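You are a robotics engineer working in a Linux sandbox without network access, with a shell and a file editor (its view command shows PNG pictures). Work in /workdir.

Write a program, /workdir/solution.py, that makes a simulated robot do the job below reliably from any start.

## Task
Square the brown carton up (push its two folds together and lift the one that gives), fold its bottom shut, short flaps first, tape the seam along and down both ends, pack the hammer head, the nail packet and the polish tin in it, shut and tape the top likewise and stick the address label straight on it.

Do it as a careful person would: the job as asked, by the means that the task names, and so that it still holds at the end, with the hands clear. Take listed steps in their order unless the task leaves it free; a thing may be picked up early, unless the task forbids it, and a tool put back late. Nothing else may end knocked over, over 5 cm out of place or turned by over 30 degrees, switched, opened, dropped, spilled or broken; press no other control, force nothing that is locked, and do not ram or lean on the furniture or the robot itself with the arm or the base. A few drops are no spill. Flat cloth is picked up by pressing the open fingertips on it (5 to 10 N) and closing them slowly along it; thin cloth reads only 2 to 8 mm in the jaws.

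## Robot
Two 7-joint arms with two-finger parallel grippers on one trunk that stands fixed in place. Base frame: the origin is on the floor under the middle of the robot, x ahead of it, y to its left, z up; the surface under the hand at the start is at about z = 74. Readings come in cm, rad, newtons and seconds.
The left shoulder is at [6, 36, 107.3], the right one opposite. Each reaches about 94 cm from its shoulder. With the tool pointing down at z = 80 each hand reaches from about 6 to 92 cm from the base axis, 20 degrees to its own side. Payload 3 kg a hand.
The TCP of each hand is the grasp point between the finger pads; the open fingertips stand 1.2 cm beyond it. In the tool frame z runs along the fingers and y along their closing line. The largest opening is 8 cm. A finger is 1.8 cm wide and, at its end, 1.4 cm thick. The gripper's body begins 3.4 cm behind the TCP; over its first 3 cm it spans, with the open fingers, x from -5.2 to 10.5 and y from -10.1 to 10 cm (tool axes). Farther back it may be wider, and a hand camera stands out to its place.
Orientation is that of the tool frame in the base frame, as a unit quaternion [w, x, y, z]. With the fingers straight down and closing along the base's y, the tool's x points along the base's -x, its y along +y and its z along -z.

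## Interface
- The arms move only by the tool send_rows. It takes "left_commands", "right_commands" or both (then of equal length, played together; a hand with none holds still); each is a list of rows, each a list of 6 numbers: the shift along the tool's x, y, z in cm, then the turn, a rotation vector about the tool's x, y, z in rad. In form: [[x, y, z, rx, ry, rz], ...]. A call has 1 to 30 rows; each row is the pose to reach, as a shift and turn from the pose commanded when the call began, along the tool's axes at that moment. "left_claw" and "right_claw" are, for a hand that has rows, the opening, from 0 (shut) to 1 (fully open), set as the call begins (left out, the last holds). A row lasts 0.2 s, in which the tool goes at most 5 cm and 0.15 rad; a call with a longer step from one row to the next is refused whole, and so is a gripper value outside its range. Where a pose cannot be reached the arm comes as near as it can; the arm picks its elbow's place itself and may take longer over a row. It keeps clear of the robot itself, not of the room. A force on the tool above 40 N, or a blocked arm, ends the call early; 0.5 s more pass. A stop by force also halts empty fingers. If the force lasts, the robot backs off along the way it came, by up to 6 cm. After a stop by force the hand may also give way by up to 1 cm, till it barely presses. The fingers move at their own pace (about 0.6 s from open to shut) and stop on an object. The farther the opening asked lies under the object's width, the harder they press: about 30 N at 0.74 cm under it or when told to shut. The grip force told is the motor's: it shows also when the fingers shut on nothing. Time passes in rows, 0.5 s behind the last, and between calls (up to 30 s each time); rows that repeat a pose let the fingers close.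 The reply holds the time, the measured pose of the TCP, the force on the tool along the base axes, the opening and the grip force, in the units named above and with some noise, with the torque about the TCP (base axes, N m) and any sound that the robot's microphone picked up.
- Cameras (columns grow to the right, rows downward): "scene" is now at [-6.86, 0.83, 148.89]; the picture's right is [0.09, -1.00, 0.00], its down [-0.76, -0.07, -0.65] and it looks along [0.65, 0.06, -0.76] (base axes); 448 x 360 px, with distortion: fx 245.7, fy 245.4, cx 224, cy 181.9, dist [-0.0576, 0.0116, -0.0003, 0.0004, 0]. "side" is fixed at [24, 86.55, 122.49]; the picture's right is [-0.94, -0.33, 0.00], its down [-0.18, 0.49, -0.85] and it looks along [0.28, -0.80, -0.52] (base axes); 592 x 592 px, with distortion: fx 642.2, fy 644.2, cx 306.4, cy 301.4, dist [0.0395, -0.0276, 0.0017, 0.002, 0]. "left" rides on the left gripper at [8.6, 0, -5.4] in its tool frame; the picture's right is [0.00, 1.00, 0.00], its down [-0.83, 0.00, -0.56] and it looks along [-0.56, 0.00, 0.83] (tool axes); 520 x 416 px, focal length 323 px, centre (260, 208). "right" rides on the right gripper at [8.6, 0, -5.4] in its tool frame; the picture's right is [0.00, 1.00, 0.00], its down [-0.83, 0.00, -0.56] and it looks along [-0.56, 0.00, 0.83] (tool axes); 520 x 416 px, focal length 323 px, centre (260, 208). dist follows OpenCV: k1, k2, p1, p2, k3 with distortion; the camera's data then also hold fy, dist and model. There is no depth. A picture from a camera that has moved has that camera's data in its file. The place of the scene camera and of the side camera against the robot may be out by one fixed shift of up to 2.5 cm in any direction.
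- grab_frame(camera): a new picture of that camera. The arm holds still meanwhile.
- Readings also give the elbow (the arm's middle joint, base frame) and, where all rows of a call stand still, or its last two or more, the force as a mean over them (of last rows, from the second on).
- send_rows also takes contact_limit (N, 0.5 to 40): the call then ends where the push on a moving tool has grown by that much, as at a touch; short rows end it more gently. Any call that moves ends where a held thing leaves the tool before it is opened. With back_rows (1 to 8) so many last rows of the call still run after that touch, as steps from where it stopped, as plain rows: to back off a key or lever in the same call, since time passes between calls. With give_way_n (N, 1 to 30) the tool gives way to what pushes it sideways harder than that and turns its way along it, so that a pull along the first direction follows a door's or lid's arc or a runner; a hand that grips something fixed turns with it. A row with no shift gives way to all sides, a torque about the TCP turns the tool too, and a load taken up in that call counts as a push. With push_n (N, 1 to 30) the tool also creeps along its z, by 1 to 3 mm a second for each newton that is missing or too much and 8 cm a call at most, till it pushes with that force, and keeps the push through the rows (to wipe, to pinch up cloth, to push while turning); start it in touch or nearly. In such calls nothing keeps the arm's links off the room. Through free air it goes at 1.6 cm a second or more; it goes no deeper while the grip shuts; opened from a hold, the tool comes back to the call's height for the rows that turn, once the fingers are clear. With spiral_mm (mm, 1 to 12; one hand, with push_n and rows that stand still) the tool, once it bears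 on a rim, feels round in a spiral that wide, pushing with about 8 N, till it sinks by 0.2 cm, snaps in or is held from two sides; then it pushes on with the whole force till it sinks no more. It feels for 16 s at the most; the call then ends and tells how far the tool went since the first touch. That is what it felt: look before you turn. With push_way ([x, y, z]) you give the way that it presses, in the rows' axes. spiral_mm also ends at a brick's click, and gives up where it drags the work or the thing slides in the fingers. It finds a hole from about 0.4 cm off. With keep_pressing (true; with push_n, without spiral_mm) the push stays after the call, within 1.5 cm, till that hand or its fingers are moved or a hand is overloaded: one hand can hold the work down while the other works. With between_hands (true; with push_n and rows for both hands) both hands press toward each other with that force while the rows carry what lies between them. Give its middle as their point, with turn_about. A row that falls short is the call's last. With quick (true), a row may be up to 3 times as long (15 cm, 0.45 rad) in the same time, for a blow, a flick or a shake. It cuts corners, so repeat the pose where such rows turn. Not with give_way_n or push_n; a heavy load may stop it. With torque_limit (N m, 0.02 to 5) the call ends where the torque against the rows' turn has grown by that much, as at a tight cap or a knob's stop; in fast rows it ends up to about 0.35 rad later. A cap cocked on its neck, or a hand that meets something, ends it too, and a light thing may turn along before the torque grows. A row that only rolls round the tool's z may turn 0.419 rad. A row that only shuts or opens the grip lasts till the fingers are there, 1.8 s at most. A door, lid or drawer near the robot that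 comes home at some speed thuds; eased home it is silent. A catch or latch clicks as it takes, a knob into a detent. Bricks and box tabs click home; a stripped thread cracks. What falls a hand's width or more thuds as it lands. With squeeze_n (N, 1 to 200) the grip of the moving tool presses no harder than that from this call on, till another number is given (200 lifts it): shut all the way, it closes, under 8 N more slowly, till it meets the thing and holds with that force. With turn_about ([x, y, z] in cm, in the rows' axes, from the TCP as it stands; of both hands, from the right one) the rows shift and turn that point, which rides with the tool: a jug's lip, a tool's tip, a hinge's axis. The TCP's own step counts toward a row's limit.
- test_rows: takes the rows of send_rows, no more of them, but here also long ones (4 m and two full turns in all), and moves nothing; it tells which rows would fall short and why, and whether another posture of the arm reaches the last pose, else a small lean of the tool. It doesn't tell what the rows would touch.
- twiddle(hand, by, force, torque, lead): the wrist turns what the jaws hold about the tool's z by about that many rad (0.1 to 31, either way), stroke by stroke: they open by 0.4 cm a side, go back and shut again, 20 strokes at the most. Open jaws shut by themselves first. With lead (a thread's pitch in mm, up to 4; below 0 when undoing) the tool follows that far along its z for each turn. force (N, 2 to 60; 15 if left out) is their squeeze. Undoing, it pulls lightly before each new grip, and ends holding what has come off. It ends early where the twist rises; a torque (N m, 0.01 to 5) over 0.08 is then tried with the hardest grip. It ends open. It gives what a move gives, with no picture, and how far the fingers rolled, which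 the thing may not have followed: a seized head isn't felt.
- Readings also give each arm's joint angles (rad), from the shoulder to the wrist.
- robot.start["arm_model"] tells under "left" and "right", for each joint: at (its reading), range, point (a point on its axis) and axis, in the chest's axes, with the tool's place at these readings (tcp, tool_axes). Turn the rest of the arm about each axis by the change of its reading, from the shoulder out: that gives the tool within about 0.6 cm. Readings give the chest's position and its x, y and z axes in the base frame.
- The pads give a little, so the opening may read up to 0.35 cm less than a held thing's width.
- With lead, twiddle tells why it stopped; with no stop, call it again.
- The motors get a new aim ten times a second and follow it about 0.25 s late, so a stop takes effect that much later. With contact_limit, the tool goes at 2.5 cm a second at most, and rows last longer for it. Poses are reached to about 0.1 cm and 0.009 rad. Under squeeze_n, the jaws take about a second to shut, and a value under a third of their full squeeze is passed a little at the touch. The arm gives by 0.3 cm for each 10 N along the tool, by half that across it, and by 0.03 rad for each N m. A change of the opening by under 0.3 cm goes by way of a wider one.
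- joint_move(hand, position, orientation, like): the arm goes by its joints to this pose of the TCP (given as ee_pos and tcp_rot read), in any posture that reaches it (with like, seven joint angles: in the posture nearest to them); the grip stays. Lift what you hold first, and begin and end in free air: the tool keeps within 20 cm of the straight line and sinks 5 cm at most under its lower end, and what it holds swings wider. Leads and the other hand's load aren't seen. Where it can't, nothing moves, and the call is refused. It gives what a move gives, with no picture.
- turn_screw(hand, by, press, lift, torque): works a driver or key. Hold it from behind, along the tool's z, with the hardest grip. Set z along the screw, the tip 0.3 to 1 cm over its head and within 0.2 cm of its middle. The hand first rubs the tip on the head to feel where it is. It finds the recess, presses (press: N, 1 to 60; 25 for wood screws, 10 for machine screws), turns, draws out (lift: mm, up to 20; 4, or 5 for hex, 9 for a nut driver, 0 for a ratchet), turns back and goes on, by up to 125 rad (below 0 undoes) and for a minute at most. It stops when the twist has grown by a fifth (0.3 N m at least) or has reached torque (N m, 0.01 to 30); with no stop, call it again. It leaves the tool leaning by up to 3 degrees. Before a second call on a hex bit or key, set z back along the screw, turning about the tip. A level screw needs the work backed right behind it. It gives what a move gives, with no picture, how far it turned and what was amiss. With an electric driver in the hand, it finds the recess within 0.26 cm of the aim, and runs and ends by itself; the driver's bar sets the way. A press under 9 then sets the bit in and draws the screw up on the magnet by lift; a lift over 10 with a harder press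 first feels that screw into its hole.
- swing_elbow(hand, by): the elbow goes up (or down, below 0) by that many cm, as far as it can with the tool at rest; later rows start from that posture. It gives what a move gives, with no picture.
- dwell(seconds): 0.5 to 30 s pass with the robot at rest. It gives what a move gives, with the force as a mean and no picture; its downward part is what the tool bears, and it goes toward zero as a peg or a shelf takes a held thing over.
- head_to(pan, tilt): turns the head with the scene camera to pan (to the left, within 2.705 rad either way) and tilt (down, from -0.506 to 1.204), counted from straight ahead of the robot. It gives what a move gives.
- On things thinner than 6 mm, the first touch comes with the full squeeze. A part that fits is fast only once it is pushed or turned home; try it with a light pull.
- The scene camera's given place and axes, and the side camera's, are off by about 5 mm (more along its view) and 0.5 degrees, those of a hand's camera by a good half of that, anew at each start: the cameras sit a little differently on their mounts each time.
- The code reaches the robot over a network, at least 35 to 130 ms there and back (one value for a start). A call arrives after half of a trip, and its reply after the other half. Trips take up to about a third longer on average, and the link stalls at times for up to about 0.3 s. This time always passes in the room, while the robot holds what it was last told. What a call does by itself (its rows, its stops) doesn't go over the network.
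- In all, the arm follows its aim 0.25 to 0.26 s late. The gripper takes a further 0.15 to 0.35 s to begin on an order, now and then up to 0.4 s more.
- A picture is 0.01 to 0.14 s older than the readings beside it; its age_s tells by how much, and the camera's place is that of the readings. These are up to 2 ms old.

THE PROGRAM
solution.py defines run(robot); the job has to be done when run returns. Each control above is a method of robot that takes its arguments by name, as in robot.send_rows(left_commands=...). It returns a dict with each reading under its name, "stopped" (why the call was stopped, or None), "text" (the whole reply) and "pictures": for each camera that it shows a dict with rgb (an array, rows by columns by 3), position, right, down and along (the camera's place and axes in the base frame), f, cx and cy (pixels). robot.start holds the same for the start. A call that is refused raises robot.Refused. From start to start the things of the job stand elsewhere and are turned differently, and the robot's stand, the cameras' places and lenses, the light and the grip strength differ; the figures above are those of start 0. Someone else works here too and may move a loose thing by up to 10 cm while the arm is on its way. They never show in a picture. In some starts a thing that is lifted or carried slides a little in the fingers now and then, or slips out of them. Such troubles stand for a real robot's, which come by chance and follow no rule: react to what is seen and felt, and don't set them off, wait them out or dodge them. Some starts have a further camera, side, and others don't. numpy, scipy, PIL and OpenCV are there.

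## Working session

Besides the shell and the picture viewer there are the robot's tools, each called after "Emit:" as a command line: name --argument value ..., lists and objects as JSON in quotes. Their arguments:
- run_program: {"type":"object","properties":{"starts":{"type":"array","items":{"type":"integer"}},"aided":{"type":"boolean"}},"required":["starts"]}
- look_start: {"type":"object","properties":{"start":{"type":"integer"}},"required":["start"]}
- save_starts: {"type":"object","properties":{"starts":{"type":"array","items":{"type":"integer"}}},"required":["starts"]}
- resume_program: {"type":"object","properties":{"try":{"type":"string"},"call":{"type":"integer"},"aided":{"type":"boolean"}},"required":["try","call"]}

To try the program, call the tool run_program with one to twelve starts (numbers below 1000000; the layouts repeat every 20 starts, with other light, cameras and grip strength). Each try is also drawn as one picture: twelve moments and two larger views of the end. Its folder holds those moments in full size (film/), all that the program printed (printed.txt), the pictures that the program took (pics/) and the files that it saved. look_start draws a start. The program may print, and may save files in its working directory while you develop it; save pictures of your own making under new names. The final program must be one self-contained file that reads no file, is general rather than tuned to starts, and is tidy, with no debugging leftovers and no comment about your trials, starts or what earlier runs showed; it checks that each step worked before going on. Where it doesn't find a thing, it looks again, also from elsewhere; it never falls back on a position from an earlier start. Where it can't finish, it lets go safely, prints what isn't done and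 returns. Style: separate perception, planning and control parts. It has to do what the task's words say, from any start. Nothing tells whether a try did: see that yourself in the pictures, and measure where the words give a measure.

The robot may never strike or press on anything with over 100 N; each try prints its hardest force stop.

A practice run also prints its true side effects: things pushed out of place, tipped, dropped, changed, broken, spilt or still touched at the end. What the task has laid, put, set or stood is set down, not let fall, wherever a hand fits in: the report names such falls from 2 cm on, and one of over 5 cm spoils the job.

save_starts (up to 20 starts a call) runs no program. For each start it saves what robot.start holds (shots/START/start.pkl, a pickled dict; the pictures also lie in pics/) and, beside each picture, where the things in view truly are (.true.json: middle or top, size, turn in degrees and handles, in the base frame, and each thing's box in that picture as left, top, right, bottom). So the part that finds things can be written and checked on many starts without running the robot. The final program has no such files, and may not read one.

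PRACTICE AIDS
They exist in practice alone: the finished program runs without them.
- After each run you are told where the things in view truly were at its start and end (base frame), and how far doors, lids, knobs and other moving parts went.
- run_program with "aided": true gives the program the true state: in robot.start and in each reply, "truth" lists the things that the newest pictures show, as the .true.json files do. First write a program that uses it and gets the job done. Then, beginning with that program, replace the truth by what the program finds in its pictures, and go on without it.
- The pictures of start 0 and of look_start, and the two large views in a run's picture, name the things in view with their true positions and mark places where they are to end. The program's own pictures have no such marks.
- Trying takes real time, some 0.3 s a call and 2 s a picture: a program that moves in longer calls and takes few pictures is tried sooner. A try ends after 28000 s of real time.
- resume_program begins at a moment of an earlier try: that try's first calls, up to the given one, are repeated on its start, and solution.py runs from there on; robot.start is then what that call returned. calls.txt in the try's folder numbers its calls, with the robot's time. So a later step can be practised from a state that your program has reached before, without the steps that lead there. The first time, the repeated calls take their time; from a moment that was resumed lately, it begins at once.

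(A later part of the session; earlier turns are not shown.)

```bash
cd /workdir && cat src/d_planning.py
```

```text
# ======================================================================================================
# Planning: poses in the carton's frame, unless a function says otherwise
# ======================================================================================================

LYING_PLACE, STANDING_PLACE = vec(0, -3, 0), vec(4, -3, 0)      # from where the carton lay flat
HEADROOM, CARRY_HEIGHT = 9.0, 15.0
# Viewpoints for both hands: x, y from the middle, z, heading, tilt.
SURVEY = ((42, 26, 46, 0, 0), (48, 22, 46, 0, 12), (44, 30, 42, 55, 36), (66, 28, 45, 105, 25))
SECOND_SURVEY = ((44, 46, 44, 10, 14), (62, 42, 46, 20, 22), (40, 21, 50, 25, 22))
PACKING = {HAMMER: (3.5, 2.7, 0), PACKET: (3.3, -2.0, 0), TIN: (-4.0, -0.5, 180)}   # x, y and yaw of the hand


def viewpoint(eye, heading, tilt):
    """Pose that puts the hand's camera at eye, looking toward a heading at a tilt from the vertical."""
    axes = rot(EZ, heading) @ rot(EY, CAMERA_TILT - tilt) @ upright()
    return np.asarray(eye, float) - axes @ CAMERA_AT, axes


def survey_poses(x, aside, z, heading, tilt):
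    return {hand: viewpoint((x, side * aside, z), -side * heading, tilt) for hand, side in SIDE.items()}


def lookout_frame(site):
    return Frame(np.maximum(site.origin, (47, -np.inf, 0)))


def lookout_poses():
    """Two views from opposite corners that show all four walls."""
    return {hand: viewpoint(eye, bearing(-eye), 42) for hand, eye in (('left', vec(-9, 24, 37)), ('right', vec(13, -24, 37)))}


def end_viewpoints(stance):
    """The left hand's view of the far end and the right hand's view of the near end."""
    eyes = {hand: vec(21 * side, 17 * side, stance.top + 19) for hand, side in SIDE.items()}
    return {hand: viewpoint(eyes[hand], bearing(END * SIDE[hand] * EX - eyes[hand]), tilt) for hand, tilt in (('left', 22), ('right', 36))}


def easiest_yaw(hand, pose):
    """The yaw at which the wrist is in the middle of its range, for a pose's place and tilt (base frame)."""
    return bearing(pose[0] - SHOULDER[hand]) - SIDE[hand] * np.interp(np.linalg.norm(tilt_and_yaw(pose[1])[0]), (20, 55), (43, -10))


def wrist_turn(hand, pose):
    return wrap(tilt_and_yaw(pose[1])[1] - easiest_yaw(hand, pose))


def travel_way(hand, start, goal, height):
    """Poses (base frame) up to a height, across with the wrist turning within its range, and down to the goal."""
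    ends = [vec(*pose[0][:2], max(pose[0][2], height)) for pose in (start, goal)]
    tilts = [tilt_and_yaw(pose[1])[0] for pose in (start, goal)]
    yaws = [easiest_yaw(hand, pose) + wrist_turn(hand, pose) for pose in (start, goal)]

    def blend(pair, share):
        return pair[0] + (pair[1] - pair[0]) * share

    return [(blend(ends, t), rot(blend(tilts, t), 1.0) @ upright(blend(yaws, t))) for t in (0, 1 / 3, 2 / 3, 1)] + [goal]


# ---- squaring up

OPENING = np.array([
    # wall angle, tilt of the lower wall, its shift, left lean, right lean, how far the fold lies up the right fingers, squeeze
    (7, 0, 0, 8, -4, 0.5, 0.72), (14, 0, 0, 8, -2, 0.6, 0.6), (24, 0, 0, 8, 0, 0.7, 0.28), (30, 0, 0, 8, 0, 0.75, 0.22), (32, 0, -7, 8, 0, 0.75, 0.2),
    (50, 0, -10, 25, 0, 0.75, 0.15), (65, 0, -10, 45, 0, 0.9, 0.1), (80, 0, -10, 48, 0, 2, 0.1),
    (100, 18, -10, 60, 0, 2, 0.1), (134, 38.4, -10, 73, 13, 2, 0.1)])
FOLD_GIVE = 0.042       # cm that each hand and fold give for a newton
EASING = np.array([OPENING[-1], (101, 16, -10, 65, 5, 2, 0), (85, 10, -10, 60, 0, 2, 0)])


def fold_grip(gap, lift=0.0):
    """Fingertips at the flat carton's two folds, a gap from each."""
    return {'left': tip_at((0, FLAT_HALF + gap, 0.42 + lift), lean(-EY, 8, True), TIP_HALF),
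            'right': tip_at((0, -FLAT_HALF - gap, 0.35 + lift), lean(EY, -4, False), -TIP_HALF)}


def opening_poses(angle, tilt, shift, left_lean, right_lean, lag, squeeze):
    rise = angle - tilt
    along, normal = vec(0, -cos(rise), sin(rise)), vec(0, sin(rise), cos(rise))
    lower_fold = vec(0, FLAT_HALF - LENGTH + shift, 0.38)
    left_fold, right_fold = lower_fold + LENGTH * vec(0, cos(tilt), sin(tilt)), lower_fold + WIDTH * along
    raised = 2 * TIP_HALF * sin(min(left_lean, 48)) - np.interp(angle, (7, 24), (0.22, 0.05))
    on_wall = max((raised - CARD * cos(rise)) / sin(rise), 0) * along + CARD * normal
    return {'left': tip_at(left_fold + vec(0, on_wall[1] - squeeze, raised), lean(-EY, left_lean, True), TIP_HALF),
            'right': tip_at(right_fold + vec(0, squeeze - CARD * sin(rise), 0), lean(EY, right_lean, False), -TIP_HALF, TIP_REACH - lag)}


def reopening_keys(angle, middle):
    """The keys for a carton that lies part open, with its middle at some y."""
    first = vec(*[np.interp(angle, OPENING[:, 0], column) for column in OPENING.T])
    first[2] = middle - WIDTH / 2 * (1 - cos(angle))
    return np.vstack([first, OPENING[OPENING[:, 0] > angle + 3]])


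def opening_way(keys):
    moments = []
    for first, second in zip(keys, keys[1:]):
        count = int(max(np.abs(second - first)[[0, 2, 3]] / (2, 1, 4))) + 1
        moments += [opening_poses(*key) for key in np.linspace(first, second, count + 1)[1:]]
    return together(*moments)


# ---- turning the carton over between the hands

def standing_grip(share, gap):
    """Fingertips on the short walls, from the carton's middle, at a share of the quarter turn that stands it up."""
    turn = rot(EY, 90 * share)
    return {hand: tip_at(turn @ vec(-1.8, side * (END + gap), 2.2), turn @ rot(EY, -43) @ lean(-side * EY, 58, True), TIP_HALF)
            for hand, side in SIDE.items()}


def overturning_grip(share, gap):
    """Fingertips on the long walls, from the carton's middle, at a share of the half turn; they roll on the walls to stay off the table."""
    turn, tilt = rot(EY, 180 * share), np.interp(share, (0, 0.2, 0.8, 1), (36, 72, 108, 128))
    edge = TIP_HALF * np.sign(tilt - 90)
    return {hand: tip_at(turn @ vec(0, side * (FLANK + gap), -1.3 - edge), turn @ lean(-side * EY, tilt, False), edge)
            for hand, side in SIDE.items()}


def held_at(frame, grip):
    return {hand: frame.pose(pose) for hand, pose in grip.items()}


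def flap_pinch(height):
    """The left hand astride the long flap on its side."""
    return vec(0, WIDTH / 2 + CARD / 2, BOTTOM_UP.long_hinge + height), upright()


# ---- folding flaps; reach is the contact's distance from the hinge

def on_flap(hinge, outward, angle, reach, axes, corners, face=1):
    """Pose in which the foremost of some fingertip corners (tool frame) touches a flap's outer (1) or inner (-1) face."""
    along, normal = flap_axes(outward, angle)
    corners = np.asarray(corners, float) @ axes.T
    depth = (CARD if face > 0 else 0) - face * (face * corners @ normal).min()
    return hinge + along * (reach - corners.mean(axis=0) @ along) + normal * depth, axes


TIP_EDGES = ((TIP_HALF, 0, TIP_REACH), (-TIP_HALF, 0, TIP_REACH))


def short_flap_poses(stance, angle, reach):
    """Each open hand folds a short flap with its inner finger: the bottom's with the seam across, the top's with it ahead."""
    poses = {}
    for hand, side in SIDE.items():
        outward, camera, tilt = (side * EX, side * EY, 5) if stance is UPRIGHT else (-side * EX, -EY, 15)
        axes = tool_axes(-outward * sin(tilt) - EZ * cos(tilt), camera)
        inner_tip = [(0, -np.sign(axes[:, 1] @ outward) * y, TIP_REACH) for y in (FULL_OPENING / 2, FULL_OPENING / 2 + FINGER)]
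        poses[hand] = on_flap(outward * LENGTH / 2 + EZ * stance.short_hinge, outward, angle, reach, axes, inner_tip)
    return poses


def long_hinge(stance, side, x=0.0):
    return vec(x, side * WIDTH / 2, stance.long_hinge)


def long_flap_poses(stance, angle, reach):
    """Both hands fold the long flaps near the far end, which leaves room for the left hand to straddle the seam."""
    return {hand: on_flap(long_hinge(stance, side, x), side * EY, angle, reach, lean(-side * EY, tilt, False), TIP_EDGES)
            for hand, side, x, tilt in (('left', 1, 2, 30), ('right', -1, 7.5, 45))}


def splaying_poses(angle, reach):
    tilt = np.interp(angle, (-120, -30), (10, 25))
    return {hand: on_flap(long_hinge(UPRIGHT, side), side * EY, angle, reach, lean(-side * EY, tilt, False), TIP_EDGES, -1)
            for hand, side in SIDE.items()}


def raising_poses(angle, reach):
    """The fingers wedge themselves under the spread flaps' edges and lean over as these rise."""
    tilt, upper_side = np.interp(angle, (-85, -40), (32, 55)), [(TIP_HALF, 0, TIP_REACH), (TIP_HALF, 0, TIP_REACH - 2)]
    return {hand: on_flap(long_hinge(UPRIGHT, side), side * EY, angle, reach, lean(-side * EY, tilt, True), upper_side)
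            for hand, side in SIDE.items()}


def holding_pose(height):
    """The open left hand reaches over its spread flap, with a finger on each short top flap."""
    return tip_at((0, 3.6, UPRIGHT.short_hinge + height), lean(-EY, 18, False), TIP_HALF)


STRADDLE_OPENING = 6.4


def straddling_pose(stance, angle, reach):
    """The left hand folds its flap with the outer finger, so that the other finger comes down across the seam."""
    return on_flap(long_hinge(stance, 1, -7), EY, angle, reach, lean(EX, 6, False), [(TIP_HALF, STRADDLE_OPENING / 2, TIP_REACH)])


def steadying_way(stance):
    """The left hand goes from astride the seam to a place on the lid beside the tape's way."""
    beside = tip_at((0, 5.6, stance.top), lean(-EY, 58, True), -TIP_HALF)
    astride = straddling_pose(stance, 90, 3.8)
    return [shifted(astride, by) for by in ((0, 0, 2), (0, 6, 2))] + [shifted(beside, by) for by in ((-6, 2, 2.5), (0, 0, 1.5), (0, 0, 0.4))]


# ---- taping

HANGING = np.column_stack([-EZ, EX, -EY])       # the gun's axes at tilt 0
FAR_TILT, TOP_TILT, EDGE_TILT, NEAR_TILT = 0.0, -5.0, -48.0, -68.0
TAPE_PRESSURE, MOST_GIVE, MOST_TWIST = 5.3, 1.0, 27.0
SLIDE = 0.022           # cm that the gun slides along its handle for each degree by which it is twisted in the fingers


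@dataclass(frozen=True)
class Seat:
    """How the gun sits in the fingers: how far it has slid out of them, and how far the hand is turned on past it."""
    slid: float = 0.0
    twist: float = 0.0

    def lever(self, tilt):
        """From the TCP to the roller; at tilt 0 the gun hangs straight down, and above 0 its handle leans toward +x."""
        return rot(EY, tilt) @ HANGING @ (ROLLER + self.slid * EX - GUN_GRIP[0])

    def pose(self, x, z, tilt, y=0.0):
        """The hand's pose that puts the roller at (x, y, z)."""
        return vec(x, y, z) - self.lever(tilt), rot(EY, tilt + self.twist) @ HANGING @ GUN_GRIP[1]

    def roller(self, pose):
        """The (x, z, tilt) of the roller for a pose of the hand."""
        tilt = -bearing(pose[1][[0, 2], 1]) - self.twist
        return *(pose[0] + self.lever(tilt))[[0, 2]], tilt


def roller_give(tilt):
    """How far (cm per N) the roller gives to an end wall: the wrist twists under the gun's lever."""
    return 0.03 + 0.12 * cos(tilt + 10) ** 2


def leg_end(stance):
    """Height at which the tape begins and ends; the two seams' legs do not meet."""
    return stance.top - 4.4


def taping_keys(stance):
    """The outline of the roller's way as (x, z, tilt, y): in from the right, down the far end, over the top, down the near end, out."""
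    x, top, low = END + ROLLER_RADIUS, stance.top, leg_end(stance)
    return [(x + 1.2, top + 4, FAR_TILT, -12), (x + 1.2, top + 2, FAR_TILT), (x + 1.2, low, FAR_TILT), (x, top + 1, TOP_TILT), (5, top + 1, TOP_TILT),
            (-END, top + 1, EDGE_TILT), (-x - 0.8, top, NEAR_TILT), (-x, low, NEAR_TILT), (-x - 1, low, -35),
            (-x - 2.5, low, -35), (-x - 2.5, top + 3, -30), (4, top + 4, -20, -4)]


def cutting_key(wall, z, tilt):
    """The gun tipped up on the near wall, with whichever of roller and blade is foremost on it."""
    return wall - max(ROLLER_RADIUS, 2.55 * cos(tilt) + 1.05 * sin(tilt)), z, tilt


# ---- labelling

LABEL_PLACE = vec(0, 3.7, UPRIGHT.top)
LABEL_PITCH, LABEL_ASIDE = 42.0, 1.2


def label_axes(pitch):
    """The left hand holding the label's end from behind and from the left, the label pointing along +x and down by a pitch."""
    return rot(EY, pitch) @ tool_axes(EX * cos(50) - EY * sin(50), -EY * cos(50) - EX * sin(50))


def label_scoop():
    """In the feeder's frame: the open fingers around the label's end, and the shut ones with that end bent up."""
    along, normal = rot(EY, LABEL_PITCH) @ EX, rot(EY, LABEL_PITCH) @ EZ
    held = vec(LABEL_ON_FEEDER - 1.5, LABEL_ASIDE, FEEDER_TOP) - 2.86 * along
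    return (held - 1.2 * normal + 0.65 * along, label_axes(LABEL_PITCH)), (held, label_axes(LABEL_PITCH))


def label_laying_pose(behind, above):
    """The left hand, behind and above the place of the label's far end."""
    return LABEL_PLACE + vec(4.5 - behind, LABEL_ASIDE, above), label_axes(45)


def label_pinning_pose(height):
    return tip_at(LABEL_PLACE + vec(3.1, -1.2, height), lean(EY, 25, False), TIP_HALF)


# ---- keeping clear

AMPLE_ROOM = 2.5
DRAG_OPENING = 0.6


def cloud(parts, spacing=1.4):
    """Points that fill boxes whose sides run along the axes."""
    return np.vstack([box(*[np.linspace(low, high, 2 + int((high - low) / spacing)) for low, high in zip(part.min(axis=0), part.max(axis=0))])
                      for part in parts])


def hand_points(pose, opening):
    return pose[0] + cloud(hand_boxes(opening)) @ pose[1].T


def thinned(points):
    return np.unique(np.round(points / 0.7), axis=0) * 0.7


class Obstacles:
    """Tells how far points keep from some parts."""

    def __init__(self, parts):
        self.faces = [np.unique(ConvexHull(part).equations.round(4), axis=0) for part in parts]

    def distances(self, points):
        nearest = np.full(points.shape[:-1], np.inf)
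        for faces in self.faces:
            nearest = np.minimum(nearest, (points @ faces[:, :3].T + faces[:, 3]).max(axis=-1))
        return nearest

    def clearance(self, points):
        return self.distances(points).min()


def ease(arm, frames, way, obstacles):
    """For each frame, how easy a way given in it is for an arm's joints and its wrist: 1 is ample, below 0 it is impossible."""
    room, wrists = arm.rehearse(frames, way)
    gap = np.minimum(obstacles.distances(wrists), wrists[..., 2] - TABLE_HEIGHT).min(axis=0) - Arm.WRIST_RADIUS
    return np.minimum(room / 0.25, gap / AMPLE_ROOM)


def inside_table(table, point):
    return cv2.pointPolygonTest(table, tuple(map(float, point[:2])), True)


class Work:
    """A part of the job, in its own frame: the hands' ways, the space that they and their loads pass, and where the carton stands."""

    def __init__(self, moves, loads, footprint):
        self.ways = [(hand, [lookout_poses()[hand], (vec(0, 18 * SIDE[hand], 28), upright()), shifted(way[0], 10 * EZ), *way])
                     for move in moves for hand, way in move.items()]
        points = np.vstack([hand_points(pose, 5) for move in moves for way in move.values() for pose in filled_in(way, 3.0, 0.2)] + loads)
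        self.space = thinned(points[(points[:, 2] < 9.5) | (points[:, 0] > 10 + 0.5 * points[:, 2])])
        self.low_space = self.space[self.space[:, 2] < 7]
        self.footprint = footprint

    def room(self, frame, obstacles, table):
        support = min(inside_table(table, corner) for corner in frame.to_base(self.footprint))
        return min(obstacles.clearance(frame.to_base(self.space)), support + 1)

    def best_frame(self, arms, obstacles, table, yaws, cost):
        """Where the work has most room both on the table and in the joints, and that room (1 is ample); cost(frame) tells good places apart."""
        frames = [Frame(vec(x, y, TABLE_HEIGHT), yaw) for x in range(36, 66, 3) for y in range(-6, 22, 3) for yaw in yaws]
        for refined in (False, True):
            room = np.minimum([self.room(frame, obstacles, table) / AMPLE_ROOM for frame in frames], 1)
            frames, room = zip(*[pair for pair in zip(frames, room) if pair[1] > room.max() - 1])
            reach = np.minimum(np.min([ease(arms[hand], frames, way, obstacles) for hand, way in self.ways], axis=0), 1.5)
            k = np.argmax(np.minimum(room, reach) + 0.2 * (room + reach) - [cost(frame) for frame in frames])
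            if refined:
                return frames[k], min(room[k], reach[k])
            frames = [Frame(frames[k].origin + (x, y, 0), frames[k].yaw + turn) for x, y, turn in box(range(-2, 3), range(-2, 3), (-2.5, 0, 2.5))]


def squaring_work():
    """From the flat carton to its short bottom flaps."""
    lying, standing = Frame(LYING_PLACE + FLANK * EZ), Frame(STANDING_PLACE + BOTTOM_UP.middle * EZ)
    moves = [together(fold_grip(1.1), *[opening_poses(*key) for key in OPENING]),
             together(held_at(lying, standing_grip(0, 2)), held_at(standing, standing_grip(1, 1.5))),
             together(*[held_at(Frame(STANDING_PLACE, -90), short_flap_poses(BOTTOM_UP, *key)) for key in ((-15, 5.5), (90, 3.3), (165, 3.2))])]
    tube = box((-TUBE_HALF, TUBE_HALF + STANDING_PLACE[0]), (-END - 3, END - 3), (0, 10))
    return Work(moves, [cloud(FLAT.parts), cloud([tube, tube * (0.8, 1, 0.5) + (0, -5, 2)])], box((-7, 11.5), (-17, 17), (0,)))


def seam_work():
    """From the long bottom flaps to the label."""
    moves, loads = [], []
    gun = (cloud(GUN.bulk) - GUN_GRIP[0]) @ GUN_GRIP[1]
    for stance in (BOTTOM_UP, UPRIGHT):
        folding = together(*[long_flap_poses(stance, *key) for key in ((-45, 6), (93, 4))])
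        taping = [Seat().pose(*key) for key in taping_keys(stance)]
        folding['left'] += [long_flap_poses(stance, -10, 8)['left'], straddling_pose(stance, -10, 8), *steadying_way(stance)]
        moves += [folding, {'right': taping}]
        loads += [position + gun @ axes.T for position, axes in taping]
    moves += [together(*[held_at(Frame(height * EZ), overturning_grip(*key)) for height, *key in (
                  (BOTTOM_UP.middle, 0, 1.5), (17.5, 0, 0), (17.5, 0.2, 0), (17, 0.5, 0), (16, 0.8, 0), (15, 1, 0), (UPRIGHT.middle, 1, 1))]),
              together(*[splaying_poses(*key) for key in ((10, 6), (-50, 4.2), (-110, 4.2), (-155, 4.2))]),
              together(*[raising_poses(*key) for key in ((SPREAD[0], 8), (SPREAD[0], 6.4), (-50, 6), (10, 5.5))]),
              together(*[short_flap_poses(UPRIGHT, *key) for key in ((-15, 5.5), (30, 4.5), (90, 3.3), (140, 3.2))]),
              {'left': [label_laying_pose(5.9, 8), label_laying_pose(7.8, 3.5)]}]
    loads += [cloud([box((-END, END), (-FLANK - 3, FLANK + 3), (0, 3)), box((-END, END), (-FLANK - FLAP, FLANK + FLAP), (5, 9))])]
    return Work(moves, loads, box((-END, END), (-FLANK, FLANK), (0,)))


def plan_slide(start, goal, fixed, loose, table):
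    """Frames that take the flat carton to a goal: straight, or by way of a place with room to turn it."""
    outline = cloud([box((-TUBE_HALF, TUBE_HALF), (y,), (1,)) for y in (-FLAT_HALF, FLAT_HALF)]
                    + [box((x,), (-FLAT_HALF, FLAT_HALF), (1,)) for x in (-TUBE_HALF, TUBE_HALF)])
    hindrances = ((10, Obstacles(fixed)), (1, Obstacles(loose)))

    def frames(stops):
        return [first.toward(second, share) for first, second in zip(stops, stops[1:])
                for share in np.linspace(0, 1, 2 + int(first.gap(second) + abs(second.yaw - first.yaw) / 3))[1:]]

    def cost(way):
        return sum(0.05 + max(0, 6 - inside_table(table, frame.origin)) ** 2
                   + sum(weight * max(0, 2 - obstacles.clearance(frame.to_base(outline))) ** 2 for weight, obstacles in hindrances) for frame in way)

    turning_places = [goal.origin + (x, y, 0) for x in range(-6, 9, 2) for y in range(-8, 9, 2)]
    way = min([frames([start, goal])] + [frames([start, Frame(place, start.yaw), Frame(place, goal.yaw), goal]) for place in turning_places], key=cost)
    return way, np.vstack([frame.to_base(cloud(FLAT.parts, 2.0)) for frame in way])


def sliding_poses(turn, height):
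    """Both hands on the flat carton, placed so that they keep side by side while it turns."""
    line = BASE.moved(turn=turn / 2)
    return {hand: line.pose(tip_at((0, side * 9, height), upright(-side * 90))) for hand, side in SIDE.items()}


def grasp_width(thing):
    return GUN_HANDLE if thing is GUN else thing.size[1]


def grasp_opening(thing):
    return min(grasp_width(thing) + 2.4, FULL_OPENING)


def plan_grasps(thing, places, obstacles, arms, spare=0.0):
    """For each place of a thing, the hand and its pose (base frame) for lifting it there with room to spare (cm), or None."""
    turns, pose = range(0, 360, 30 if thing is TIN else 180), (vec(0, 0, thing.size[2] - 0.4), upright())
    if thing is GUN:
        turns, pose, arms = (0,), GUN_GRIP, {'right': arms['right']}
    frames, points = [place.moved(turn=turn) for place in places for turn in turns], hand_points(pose, grasp_opening(thing))
    room = np.array([obstacles.clearance(frame.to_base(points)) for frame in frames])
    options = [[] for _ in places]
    for hand, arm in arms.items():
        reach = ease(arm, frames, [shifted(pose, 16 * EZ), pose], obstacles)
        for k in np.flatnonzero((room > 0.5 + spare) & (reach > 0.35 + 0.3 * spare)):
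            merit = min(room[k], 1.5) + 0.5 * min(reach[k], 2) + 0.01 * SIDE[hand] * frames[k].origin[1]
            options[k // len(turns)].append((merit, hand, frames[k].pose(pose)))
    return [max(found, key=lambda option: option[0])[1:] if found else None for found in options]


def dragging_holds(thing, top, obstacles, arms):
    """Hands and poses (base frame) with the fingertips on a thing's top (a frame), the upright and easy ones first."""
    turns, leans, holds = range(0, 360, 30), (0, 16, 30), []
    if thing is GUN:
        turns, leans, arms = (180,), (0,), {'right': arms['right']}
    frames = [top.moved(turn=turn) for turn in turns]
    for hand, degrees in itertools.product(arms, leans):
        pose = tip_at((0, 0, 0), lean(EX, degrees, True), -TIP_HALF * (degrees > 0))
        reach = ease(arms[hand], frames, [shifted(pose, 14 * EZ), pose], obstacles)
        holds += [(degrees / 30 - min(easy, 2), hand, frame.pose(pose)) for frame, easy in zip(frames, reach) if easy > 0.35]
    return [hold[1:] for hold in sorted(holds, key=lambda hold: hold[0])]


def plan_drag(thing, place, obstacles, table, arms, good):
    """The hand, its pose (base frame) and the shortest shift that drags a thing to a place that good(places) accepts, or None."""
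    def room(points, shift):
        return min(obstacles.clearance(points + step) for step in np.linspace(0, 1, 2 + int(np.linalg.norm(shift) / 2))[:, None] * shift)

    body, top = place.to_base(cloud(thing.bulk)), place.moved((0, 0, np.vstack(thing.bulk)[:, 2].max()))
    needed, holds = min(obstacles.clearance(body), 1.0) - 0.05, dragging_holds(thing, top, obstacles, arms)
    shifts = [distance * vec(cos(heading), sin(heading), 0) for distance in range(3, 27, 2) for heading in range(0, 360, 15)]
    shifts = [shift for shift in shifts if inside_table(table, place.origin + shift) > 5 and room(body, shift) > needed]
    for shift in itertools.compress(shifts, shifts and good([Frame(place.origin + shift, place.yaw) for shift in shifts])):
        for hand, pose in holds:
            if room(hand_points(pose, DRAG_OPENING), shift) > 0.7 and ease(arms[hand], [BASE], [pose, shifted(pose, shift)], obstacles)[0] > 0.35:
                return hand, pose, shift
    return None
```

```bash
cd /workdir && cat src/e_control.py src/dev.py build.py
```

```text
# ======================================================================================================
# Control
# ======================================================================================================

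class Trouble(Exception):
    """A step did not go as planned."""


class Short(Trouble):
    """An arm could not reach a pose."""


class Hands:
    """Moves the two hands along lists of poses and keeps track of what they were last told."""

    ROWS_PER_CALL = 30
    STIFFNESS = 33.0        # N for each cm that a hand gives
    TWIST = 0.03            # rad that it gives for each N m

    def __init__(self, robot):
        self.robot = robot
        self.reading = robot.start
        self.aim = {hand: self.pose(hand) for hand in SIDE}

    def pose(self, hand):
        w, x, y, z = self.reading[hand + '_tcp_rot']
        return vec(*self.reading[hand + '_ee_pos']), Rotation.from_quat([x, y, z, w]).as_matrix()

    def force(self, hand):
        return vec(*self.reading[hand + '_ft_force'])

    def torque(self, hand):
        return vec(*self.reading[hand + '_ft_torque'])

    def load(self, *hands):
        return max(np.linalg.norm(self.force(hand)) for hand in hands)

    def width(self, hand):
        return self.reading[hand + '_grip_width']

    def heard(self, sound):
        return any(sound in line for line in self.reading['text'].splitlines() if line.startswith('heard'))

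    def view(self, hand):
        return View.of(hand, self.robot.grab_frame(camera=hand)['pictures'][hand])

    def wait(self, seconds):
        self._order('dwell', seconds=seconds)

    def unloaded_pose(self, hand):
        """The measured pose less what the hand gives under its load."""
        position, axes = self.pose(hand)
        if self.load(hand) < 2.5:
            return position, axes
        twist = Rotation.from_rotvec(-self.TWIST * self.torque(hand)).as_matrix()
        return position - self.force(hand) / self.STIFFNESS, twist @ axes

    def move(self, frame=BASE, step=4.5, swing=0.14, hold=1, opening=None, limits=None, **ways):
        """Move hands together through their poses (left=[...], right=[...]), given in a frame.

        step (cm) and swing (rad) bound a row, hold rows end the move, opening (cm) is set as it begins and limits go
        to send_rows. Returns whether a contact limit ended the move; any other stop raises Trouble.
        """
        limits, corrected = limits or {}, False
        ways = {hand: [frame.pose(pose) for pose in way] for hand, way in ways.items()}
        claws = {} if opening is None else {hand + '_claw': float(np.clip(opening / FULL_OPENING, 0, 1)) for hand in ways}
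        while True:
            paths = self._paths(ways, step, swing, hold)
            part = {hand: path[:self.ROWS_PER_CALL] for hand, path in paths.items()}
            self._order('send_rows', **{hand + '_commands': self._rows(hand, poses) for hand, poses in part.items()}, **claws, **limits)
            stopped = self.reading['stopped']
            strayed = [hand for hand, poses in part.items() if not self._arrive(hand, poses[-1], limits.get('push_way'))]
            if stopped and 'contact_limit' in limits and 'as much as was asked' in self.reading['text']:
                return True
            if stopped:
                raise Trouble(f'a move was stopped ({stopped})')
            if strayed and (limits or corrected):
                raise Short('an arm fell short')
            if not strayed and len(paths[next(iter(paths))]) <= self.ROWS_PER_CALL:
                return False
            ways, corrected = {hand: path[self.ROWS_PER_CALL:] or path[-1:] for hand, path in paths.items()}, bool(strayed)

    def go(self, hand, *poses, **options):
        return self.move(**options, **{hand: poses})

    def shift(self, hand, *offsets, frame=BASE, **options):
        """Move one hand by offsets from its aim, along a frame's axes."""
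        return self.go(hand, *[shifted(self.aim[hand], frame.axes @ offset) for offset in offsets], **options)

    def travel(self, height, frame=BASE, opening=None, hold=1, **goals):
        """Bring hands to their goals by way of a height (base frame). Arms that get stuck up there go on by their joints."""
        ways = {hand: travel_way(hand, self.aim[hand], frame.pose(goal), height) for hand, goal in goals.items()}
        try:
            self.move(opening=opening, hold=hold, **ways)
        except Short:
            if min(self.aim[hand][0][2] for hand in ways) < height - 4:
                raise
            for hand, way in ways.items():
                self.go_by_joints(hand, way[-2])
            self.move(hold=hold, **{hand: way[-2:] for hand, way in ways.items()})

    def grip(self, hand, opening, rows=5):
        self.go(hand, opening=opening, hold=rows)

    def touch(self, hand, pose, force, frame=BASE, step=0.4):
        """Move toward a pose until the hand meets something; returns whether it did."""
        return self.go(hand, pose, frame=frame, step=step, limits={'contact_limit': force})

    def push(self, force, way=-EZ, frame=BASE, keep=False, hold=5, step=0.6, swing=0.05, **ways):
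        """Go through poses, or stand, while pressing with a force; way is along the frame's axes."""
        limits = {'push_n': force, 'push_way': (self.aim[next(iter(ways))][1].T @ frame.axes @ way).tolist()}
        self.move(frame, step, swing, hold, limits={**limits, 'keep_pressing': True} if keep else limits, **ways)

    def go_by_joints(self, hand, pose):
        """Take an arm through free air to a pose in an easy posture, if it can get there."""
        x, y, z, w = Rotation.from_matrix(pose[1]).as_quat().tolist()
        with contextlib.suppress(Trouble):
            self._order('joint_move', hand=hand, position=pose[0].tolist(), orientation=[w, x, y, z], like=Arm.EASY.tolist())
        self.aim[hand] = self.pose(hand)

    def unwind(self, hand):
        """Bring an arm that stands in free air back to an easy posture if it has wound itself up."""
        if np.abs(vec(*self.reading[hand + '_joint angles'])[[2, 4]]).max() > 0.5:
            self.go_by_joints(hand, self.aim[hand])

    def _order(self, control, **arguments):
        try:
            self.reading = getattr(self.robot, control)(**arguments)
        except self.robot.Refused as refusal:
            raise Trouble(f'a move was refused ({refusal})') from refusal

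    def _paths(self, ways, step, swing, hold):
        paths = {hand: [] for hand in ways}
        last = {hand: self.aim[hand] for hand in ways}
        for k in range(max(len(way) for way in ways.values())):
            goal = {hand: way[k] if k < len(way) else last[hand] for hand, way in ways.items()}
            count = max(steps_needed(last[hand], goal[hand], step, swing) for hand in ways)
            for hand in ways:
                paths[hand] += [between(last[hand], goal[hand], share) for share in np.linspace(0, 1, count + 1)[1:]]
            last = goal
        return {hand: path + [last[hand]] * hold for hand, path in paths.items()}

    def _rows(self, hand, poses):
        position, axes = self.aim[hand]
        return [(axes.T @ (p - position)).tolist() + rotation_between(axes, r).tolist() for p, r in poses]

    def _arrive(self, hand, goal, push_way):
        """Bring the aim up to date after a call, so that it does not drift; returns whether the hand came to its goal."""
        position, axes = self.unloaded_pose(hand)
        if push_way is not None:
            way = self.aim[hand][1] @ push_way
            goal = shifted(goal, way * (way @ (position - goal[0])))
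        load = self.load(hand)
        arrived = (np.linalg.norm(position - goal[0]) < 0.9 + 0.03 * load
                   and np.linalg.norm(rotation_between(axes, goal[1])) < 0.06 + 0.003 * load)
        trust = 1.0 if self.reading['stopped'] or not arrived else 0.4 * (load < 2.5)
        self.aim[hand] = between(goal, (position, axes), trust)
        return arrived


# ---------------- dev harness (not part of the final file) ----------------
import pickle, base64, time, traceback, zlib
np.set_printoptions(precision=1, suppress=True, linewidth=200)
RANGE = np.array([[-2.9, -1.76, -2.9, 0.07, -2.9, -0.6, -3.6], [2.9, 1.76, 2.9, 3.07, 2.9, 3.1, 2.1]])
THINGS = {t.name: t for t in (HAMMER, PACKET, TIN, GUN, FEEDER, LABEL, LEAFLET, FLAT)}
def fs(f): return 'None' if f is None else '(%.1f,%.1f,%.1f)' % (*f.origin[:2], f.yaw)
class Tap:
    def __init__(s, robot, calls=0):
        s.r = robot; s.start = dict(robot.start); s.start.setdefault('pictures', {}); s.start.setdefault('arm_model', ARM_MODEL); s.Refused = robot.Refused; s.calls = calls; s.stage = '-'; s.f = open('log.txt', 'w')
        s.truth = {}; s.shots = []; s.now = {}; s.job = None
    def log(s, *a): print(*a, file=s.f, flush=True)
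    def __getattr__(s, name):
        fn = getattr(s.r, name)
        def call(**k):
            s.calls += 1
            try: rep = fn(**k)
            except Exception as e: s.log(s.calls, s.stage, name, 'REFUSED', e); raise
            if name == 'grab_frame':
                T = rep.get('truth') or []; T = T['things'] if isinstance(T, dict) else T
                s.now = {t['name']: t for t in T}; s.truth.update(s.now)
                s.shots.append(dict(call=s.calls, stage=s.stage, truth=s.now, state=pack_state(s.job))); pickle.dump(s.shots, open('shots.pkl', 'wb'))
                s.log(s.calls, s.stage, 'picture', k['camera']); return rep
            if 'left_ee_pos' not in rep: return rep
            notes = [l[:150] for l in rep['text'].split('\n') if not l.startswith(('time_s', 'left_', 'right_', 'chest', 'head pan', 'stops so far')) and 'joints allow' not in l]
            o = ''; K = s.job.carton.frame if s.job.carton else Frame(vec(0, 0, 74))
            for h in SIDE:
                if name == 'send_rows' and h + '_commands' not in k and np.linalg.norm(rep[h + '_ft_force']) < 2.5: continue
                q = np.array(rep[h + '_joint angles']); m = np.minimum(q - RANGE[0], RANGE[1] - q)
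                o += ' %s%s F%s T%.2f w%.2f%s' % (h[0].upper(), K.to_local(rep[h + '_ee_pos']), K.axes.T @ rep[h + '_ft_force'], np.linalg.norm(rep[h + '_ft_torque']), rep[h + '_grip_width'], ' LIM%s' % q if m.min() < 0.12 else '')
            s.log(s.calls, s.stage, name[:4], ''.join(x[0] for x in ('push_n', 'contact_limit') if x in k), o.replace('[ ', '[').replace('  ', ' '), rep['stopped'] or '', notes or '')
            return rep
        return call
    def angles(s):
        return ' '.join(sorted('%s=%.0f' % (''.join(w[0] for w in n.split()[2:]), t['now']) for n, t in s.truth.items() if 'now' in t))
    def true_carton(s):
        T = s.now
        for p, q in (('brown carton', 'brown carton back wall'), ('brown carton left wall', 'brown carton right wall')):
            if p in T and q in T:
                a, b = vec(*T[p]['centre']), vec(*T[q]['centre']); return '(%.1f,%.1f,%.1f)' % (*((a + b) / 2)[:2], wrap(bearing(a - b) + (90 if p == 'brown carton' else 0) + 45, 180) - 45)
def pack_state(j):
    f = lambda F: F and (F.origin.tolist(), float(F.yaw))
    if j.cameras is None: return None
    return dict(mounts={h: m.tolist() for h, m in j.cameras.mounts.items()}, colour={h: m.tolist() for h, m in j.cameras.table_colour.items()}, table=None if j.table is None else j.table.tolist(), site=f(j.site),
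                places={t.name: f(F) for t, F in j.places.items()}, carton=j.carton and (f(j.carton.frame), [float(b) for b in j.carton.bends], j.carton.stance and j.carton.stance.middle))
def unpack_state(j, S):
    f = lambda F: F and Frame(vec(*F[0]), F[1])
    j.cameras = Cameras.__new__(Cameras); j.cameras.mounts = {h: vec(*m) for h, m in S['mounts'].items()}; j.cameras.table_colour = {h: np.float32(m) for h, m in S['colour'].items()}
    j.table = S['table'] and np.float32(S['table']); j.site = f(S['site']); j.places = {THINGS[n]: f(F) for n, F in S['places'].items()}
    c = S['carton']; j.carton = c and Carton(f(c[0]), tuple(c[1]), {None: None, BOTTOM_UP.middle: BOTTOM_UP, UPRIGHT.middle: UPRIGHT}[c[2]])
class DevHands(Hands):
    def move(s, *a, **k):
        s.ROWS_PER_CALL = FILM[1] if s.robot.stage in FILM[0] and 'limits' not in k else 30
        return super().move(*a, **k)
    def _rows(s, hand, poses):
        if s.ROWS_PER_CALL < 30 and s.robot.calls != getattr(s, 'filmed', 0): s.robot.grab_frame(camera=FILM[2]); s.filmed = s.robot.calls
        return super()._rows(hand, poses)
    def _paths(s, ways, *a):
        paths = super()._paths(ways, *a); n = len(next(iter(paths.values()))); worst = 99; room = 99
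        fixed = Obstacles([p for t, F in s.job.places.items() if t in (LEAFLET, FEEDER) for p in F.place(t.bulk)])
        for k in sorted(set(range(0, n, 3)) | {n - 1}):
            P = {h: paths[h][k] if h in paths else s.aim[h] for h in SIDE}
            if np.linalg.norm(P['left'][0] - P['right'][0]) < 40:
                worst = min(worst, Obstacles([P['left'][0] + b @ P['left'][1].T for b in hand_boxes(s.width('left'))]).clearance(hand_points(P['right'], s.width('right'))))
            for h in paths: room = min(room, fixed.clearance(hand_points(P[h], s.width(h))))
        if worst < 3 or room < 1.5: s.robot.log('      near: hands %.1f fixed %.1f' % (worst, room))
        return paths
class DevJob(Job):
    def note(s, *a): s.tap.log('   NOTE', *a); print(*a)
    def find(s, thing, views, reach=None):
        r = super().find(thing, views, reach); T = [t for n, t in s.tap.truth.items() if n.endswith(thing.name)]
        s.tap.log('   found', thing.name, fs(r), [(t['centre'][:2], t['yaw'], t.get('tilt')) for t in T] if thing is not FLAT else ''); return r
    def persist(s, name, step, recover):
        def logged(f):
            def g():
                try: return f()
                except Trouble as trouble:
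                    s.tap.log('   TROUBLE', str(trouble)[:200], [f.name for f in traceback.extract_tb(trouble.__traceback__)][1:]); print('call', s.tap.calls, end=' '); s.troubles += 1
                    if s.troubles >= TRIES: print(name, str(trouble)[:200]); raise StopIteration
                    raise
            return g
        return super().persist(name, logged(step), logged(recover))
    troubles = 0
    def look_at_carton(s, *a):
        try: return super().look_at_carton(*a)
        finally: s.tap.log('   carton', s.carton and fs(s.carton.frame), s.carton and np.round(s.carton.bends), 'true', s.tap.true_carton(), s.tap.angles())
def run(robot):
    tap = Tap(robot, RESUME['call'] if RESUME else 0); job = tap.job = DevJob(tap); job.tap = tap; states = {}; job.hands = DevHands(tap); job.hands.job = job
    if RESUME: unpack_state(job, RESUME['state'])
    steps = job.steps(); steps.insert(1, ('-', lambda: None))
    for k, (name, step) in enumerate(steps):
        if k < (RESUME['step'] if RESUME else 0) or k > LAST: continue
        tap.stage = 's%d' % k; tap.log('==', k, name, 'site', fs(job.site)); states[k] = dict(step=k, call=tap.calls, state=pack_state(job)); pickle.dump(states, open('states.pkl', 'wb'))
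        try: job.persist(name, step, job.recover)
        except (StopIteration, Trouble): return
    states[k + 1] = dict(step=k + 1, call=tap.calls, state=pack_state(job)); pickle.dump(states, open('states.pkl', 'wb')); print('done', tap.calls)
"""python build.py final | dev [tries=N] [last=K] [from=RUN:STEP]"""
import sys, glob, pickle
src = ''.join(open(f).read() for f in sorted(glob.glob('/workdir/src/[a-f]_*.py')))
if sys.argv[1] == 'dev':
    o = dict(a.split('=') for a in sys.argv[2:]); R = None
    if 'from' in o:
        run, step = o['from'].split(':'); R = pickle.load(open(glob.glob('/workdir/runs/%s*' % run)[0] + '/states.pkl', 'rb'))[int(step)]
        print('resume', glob.glob('/workdir/runs/%s*' % run)[0].split('/')[-1], 'call', R['call'])
    src += '\nARM_MODEL = %r\n' % pickle.load(open('/workdir/shots/0/start.pkl', 'rb'))['arm_model']
    src += open('/workdir/src/dev.py').read() + '\nTRIES, LAST, RESUME, FILM = %s, %s, %r, %r\n' % (o.get('tries', 1), o.get('last', 99), R, (o.get('film', '').split(','), int(o.get('rows', 8)), o.get('cam', 'scene')))
open('/workdir/solution.py', 'w').write(src); compile(src, 'solution.py', 'exec')
```

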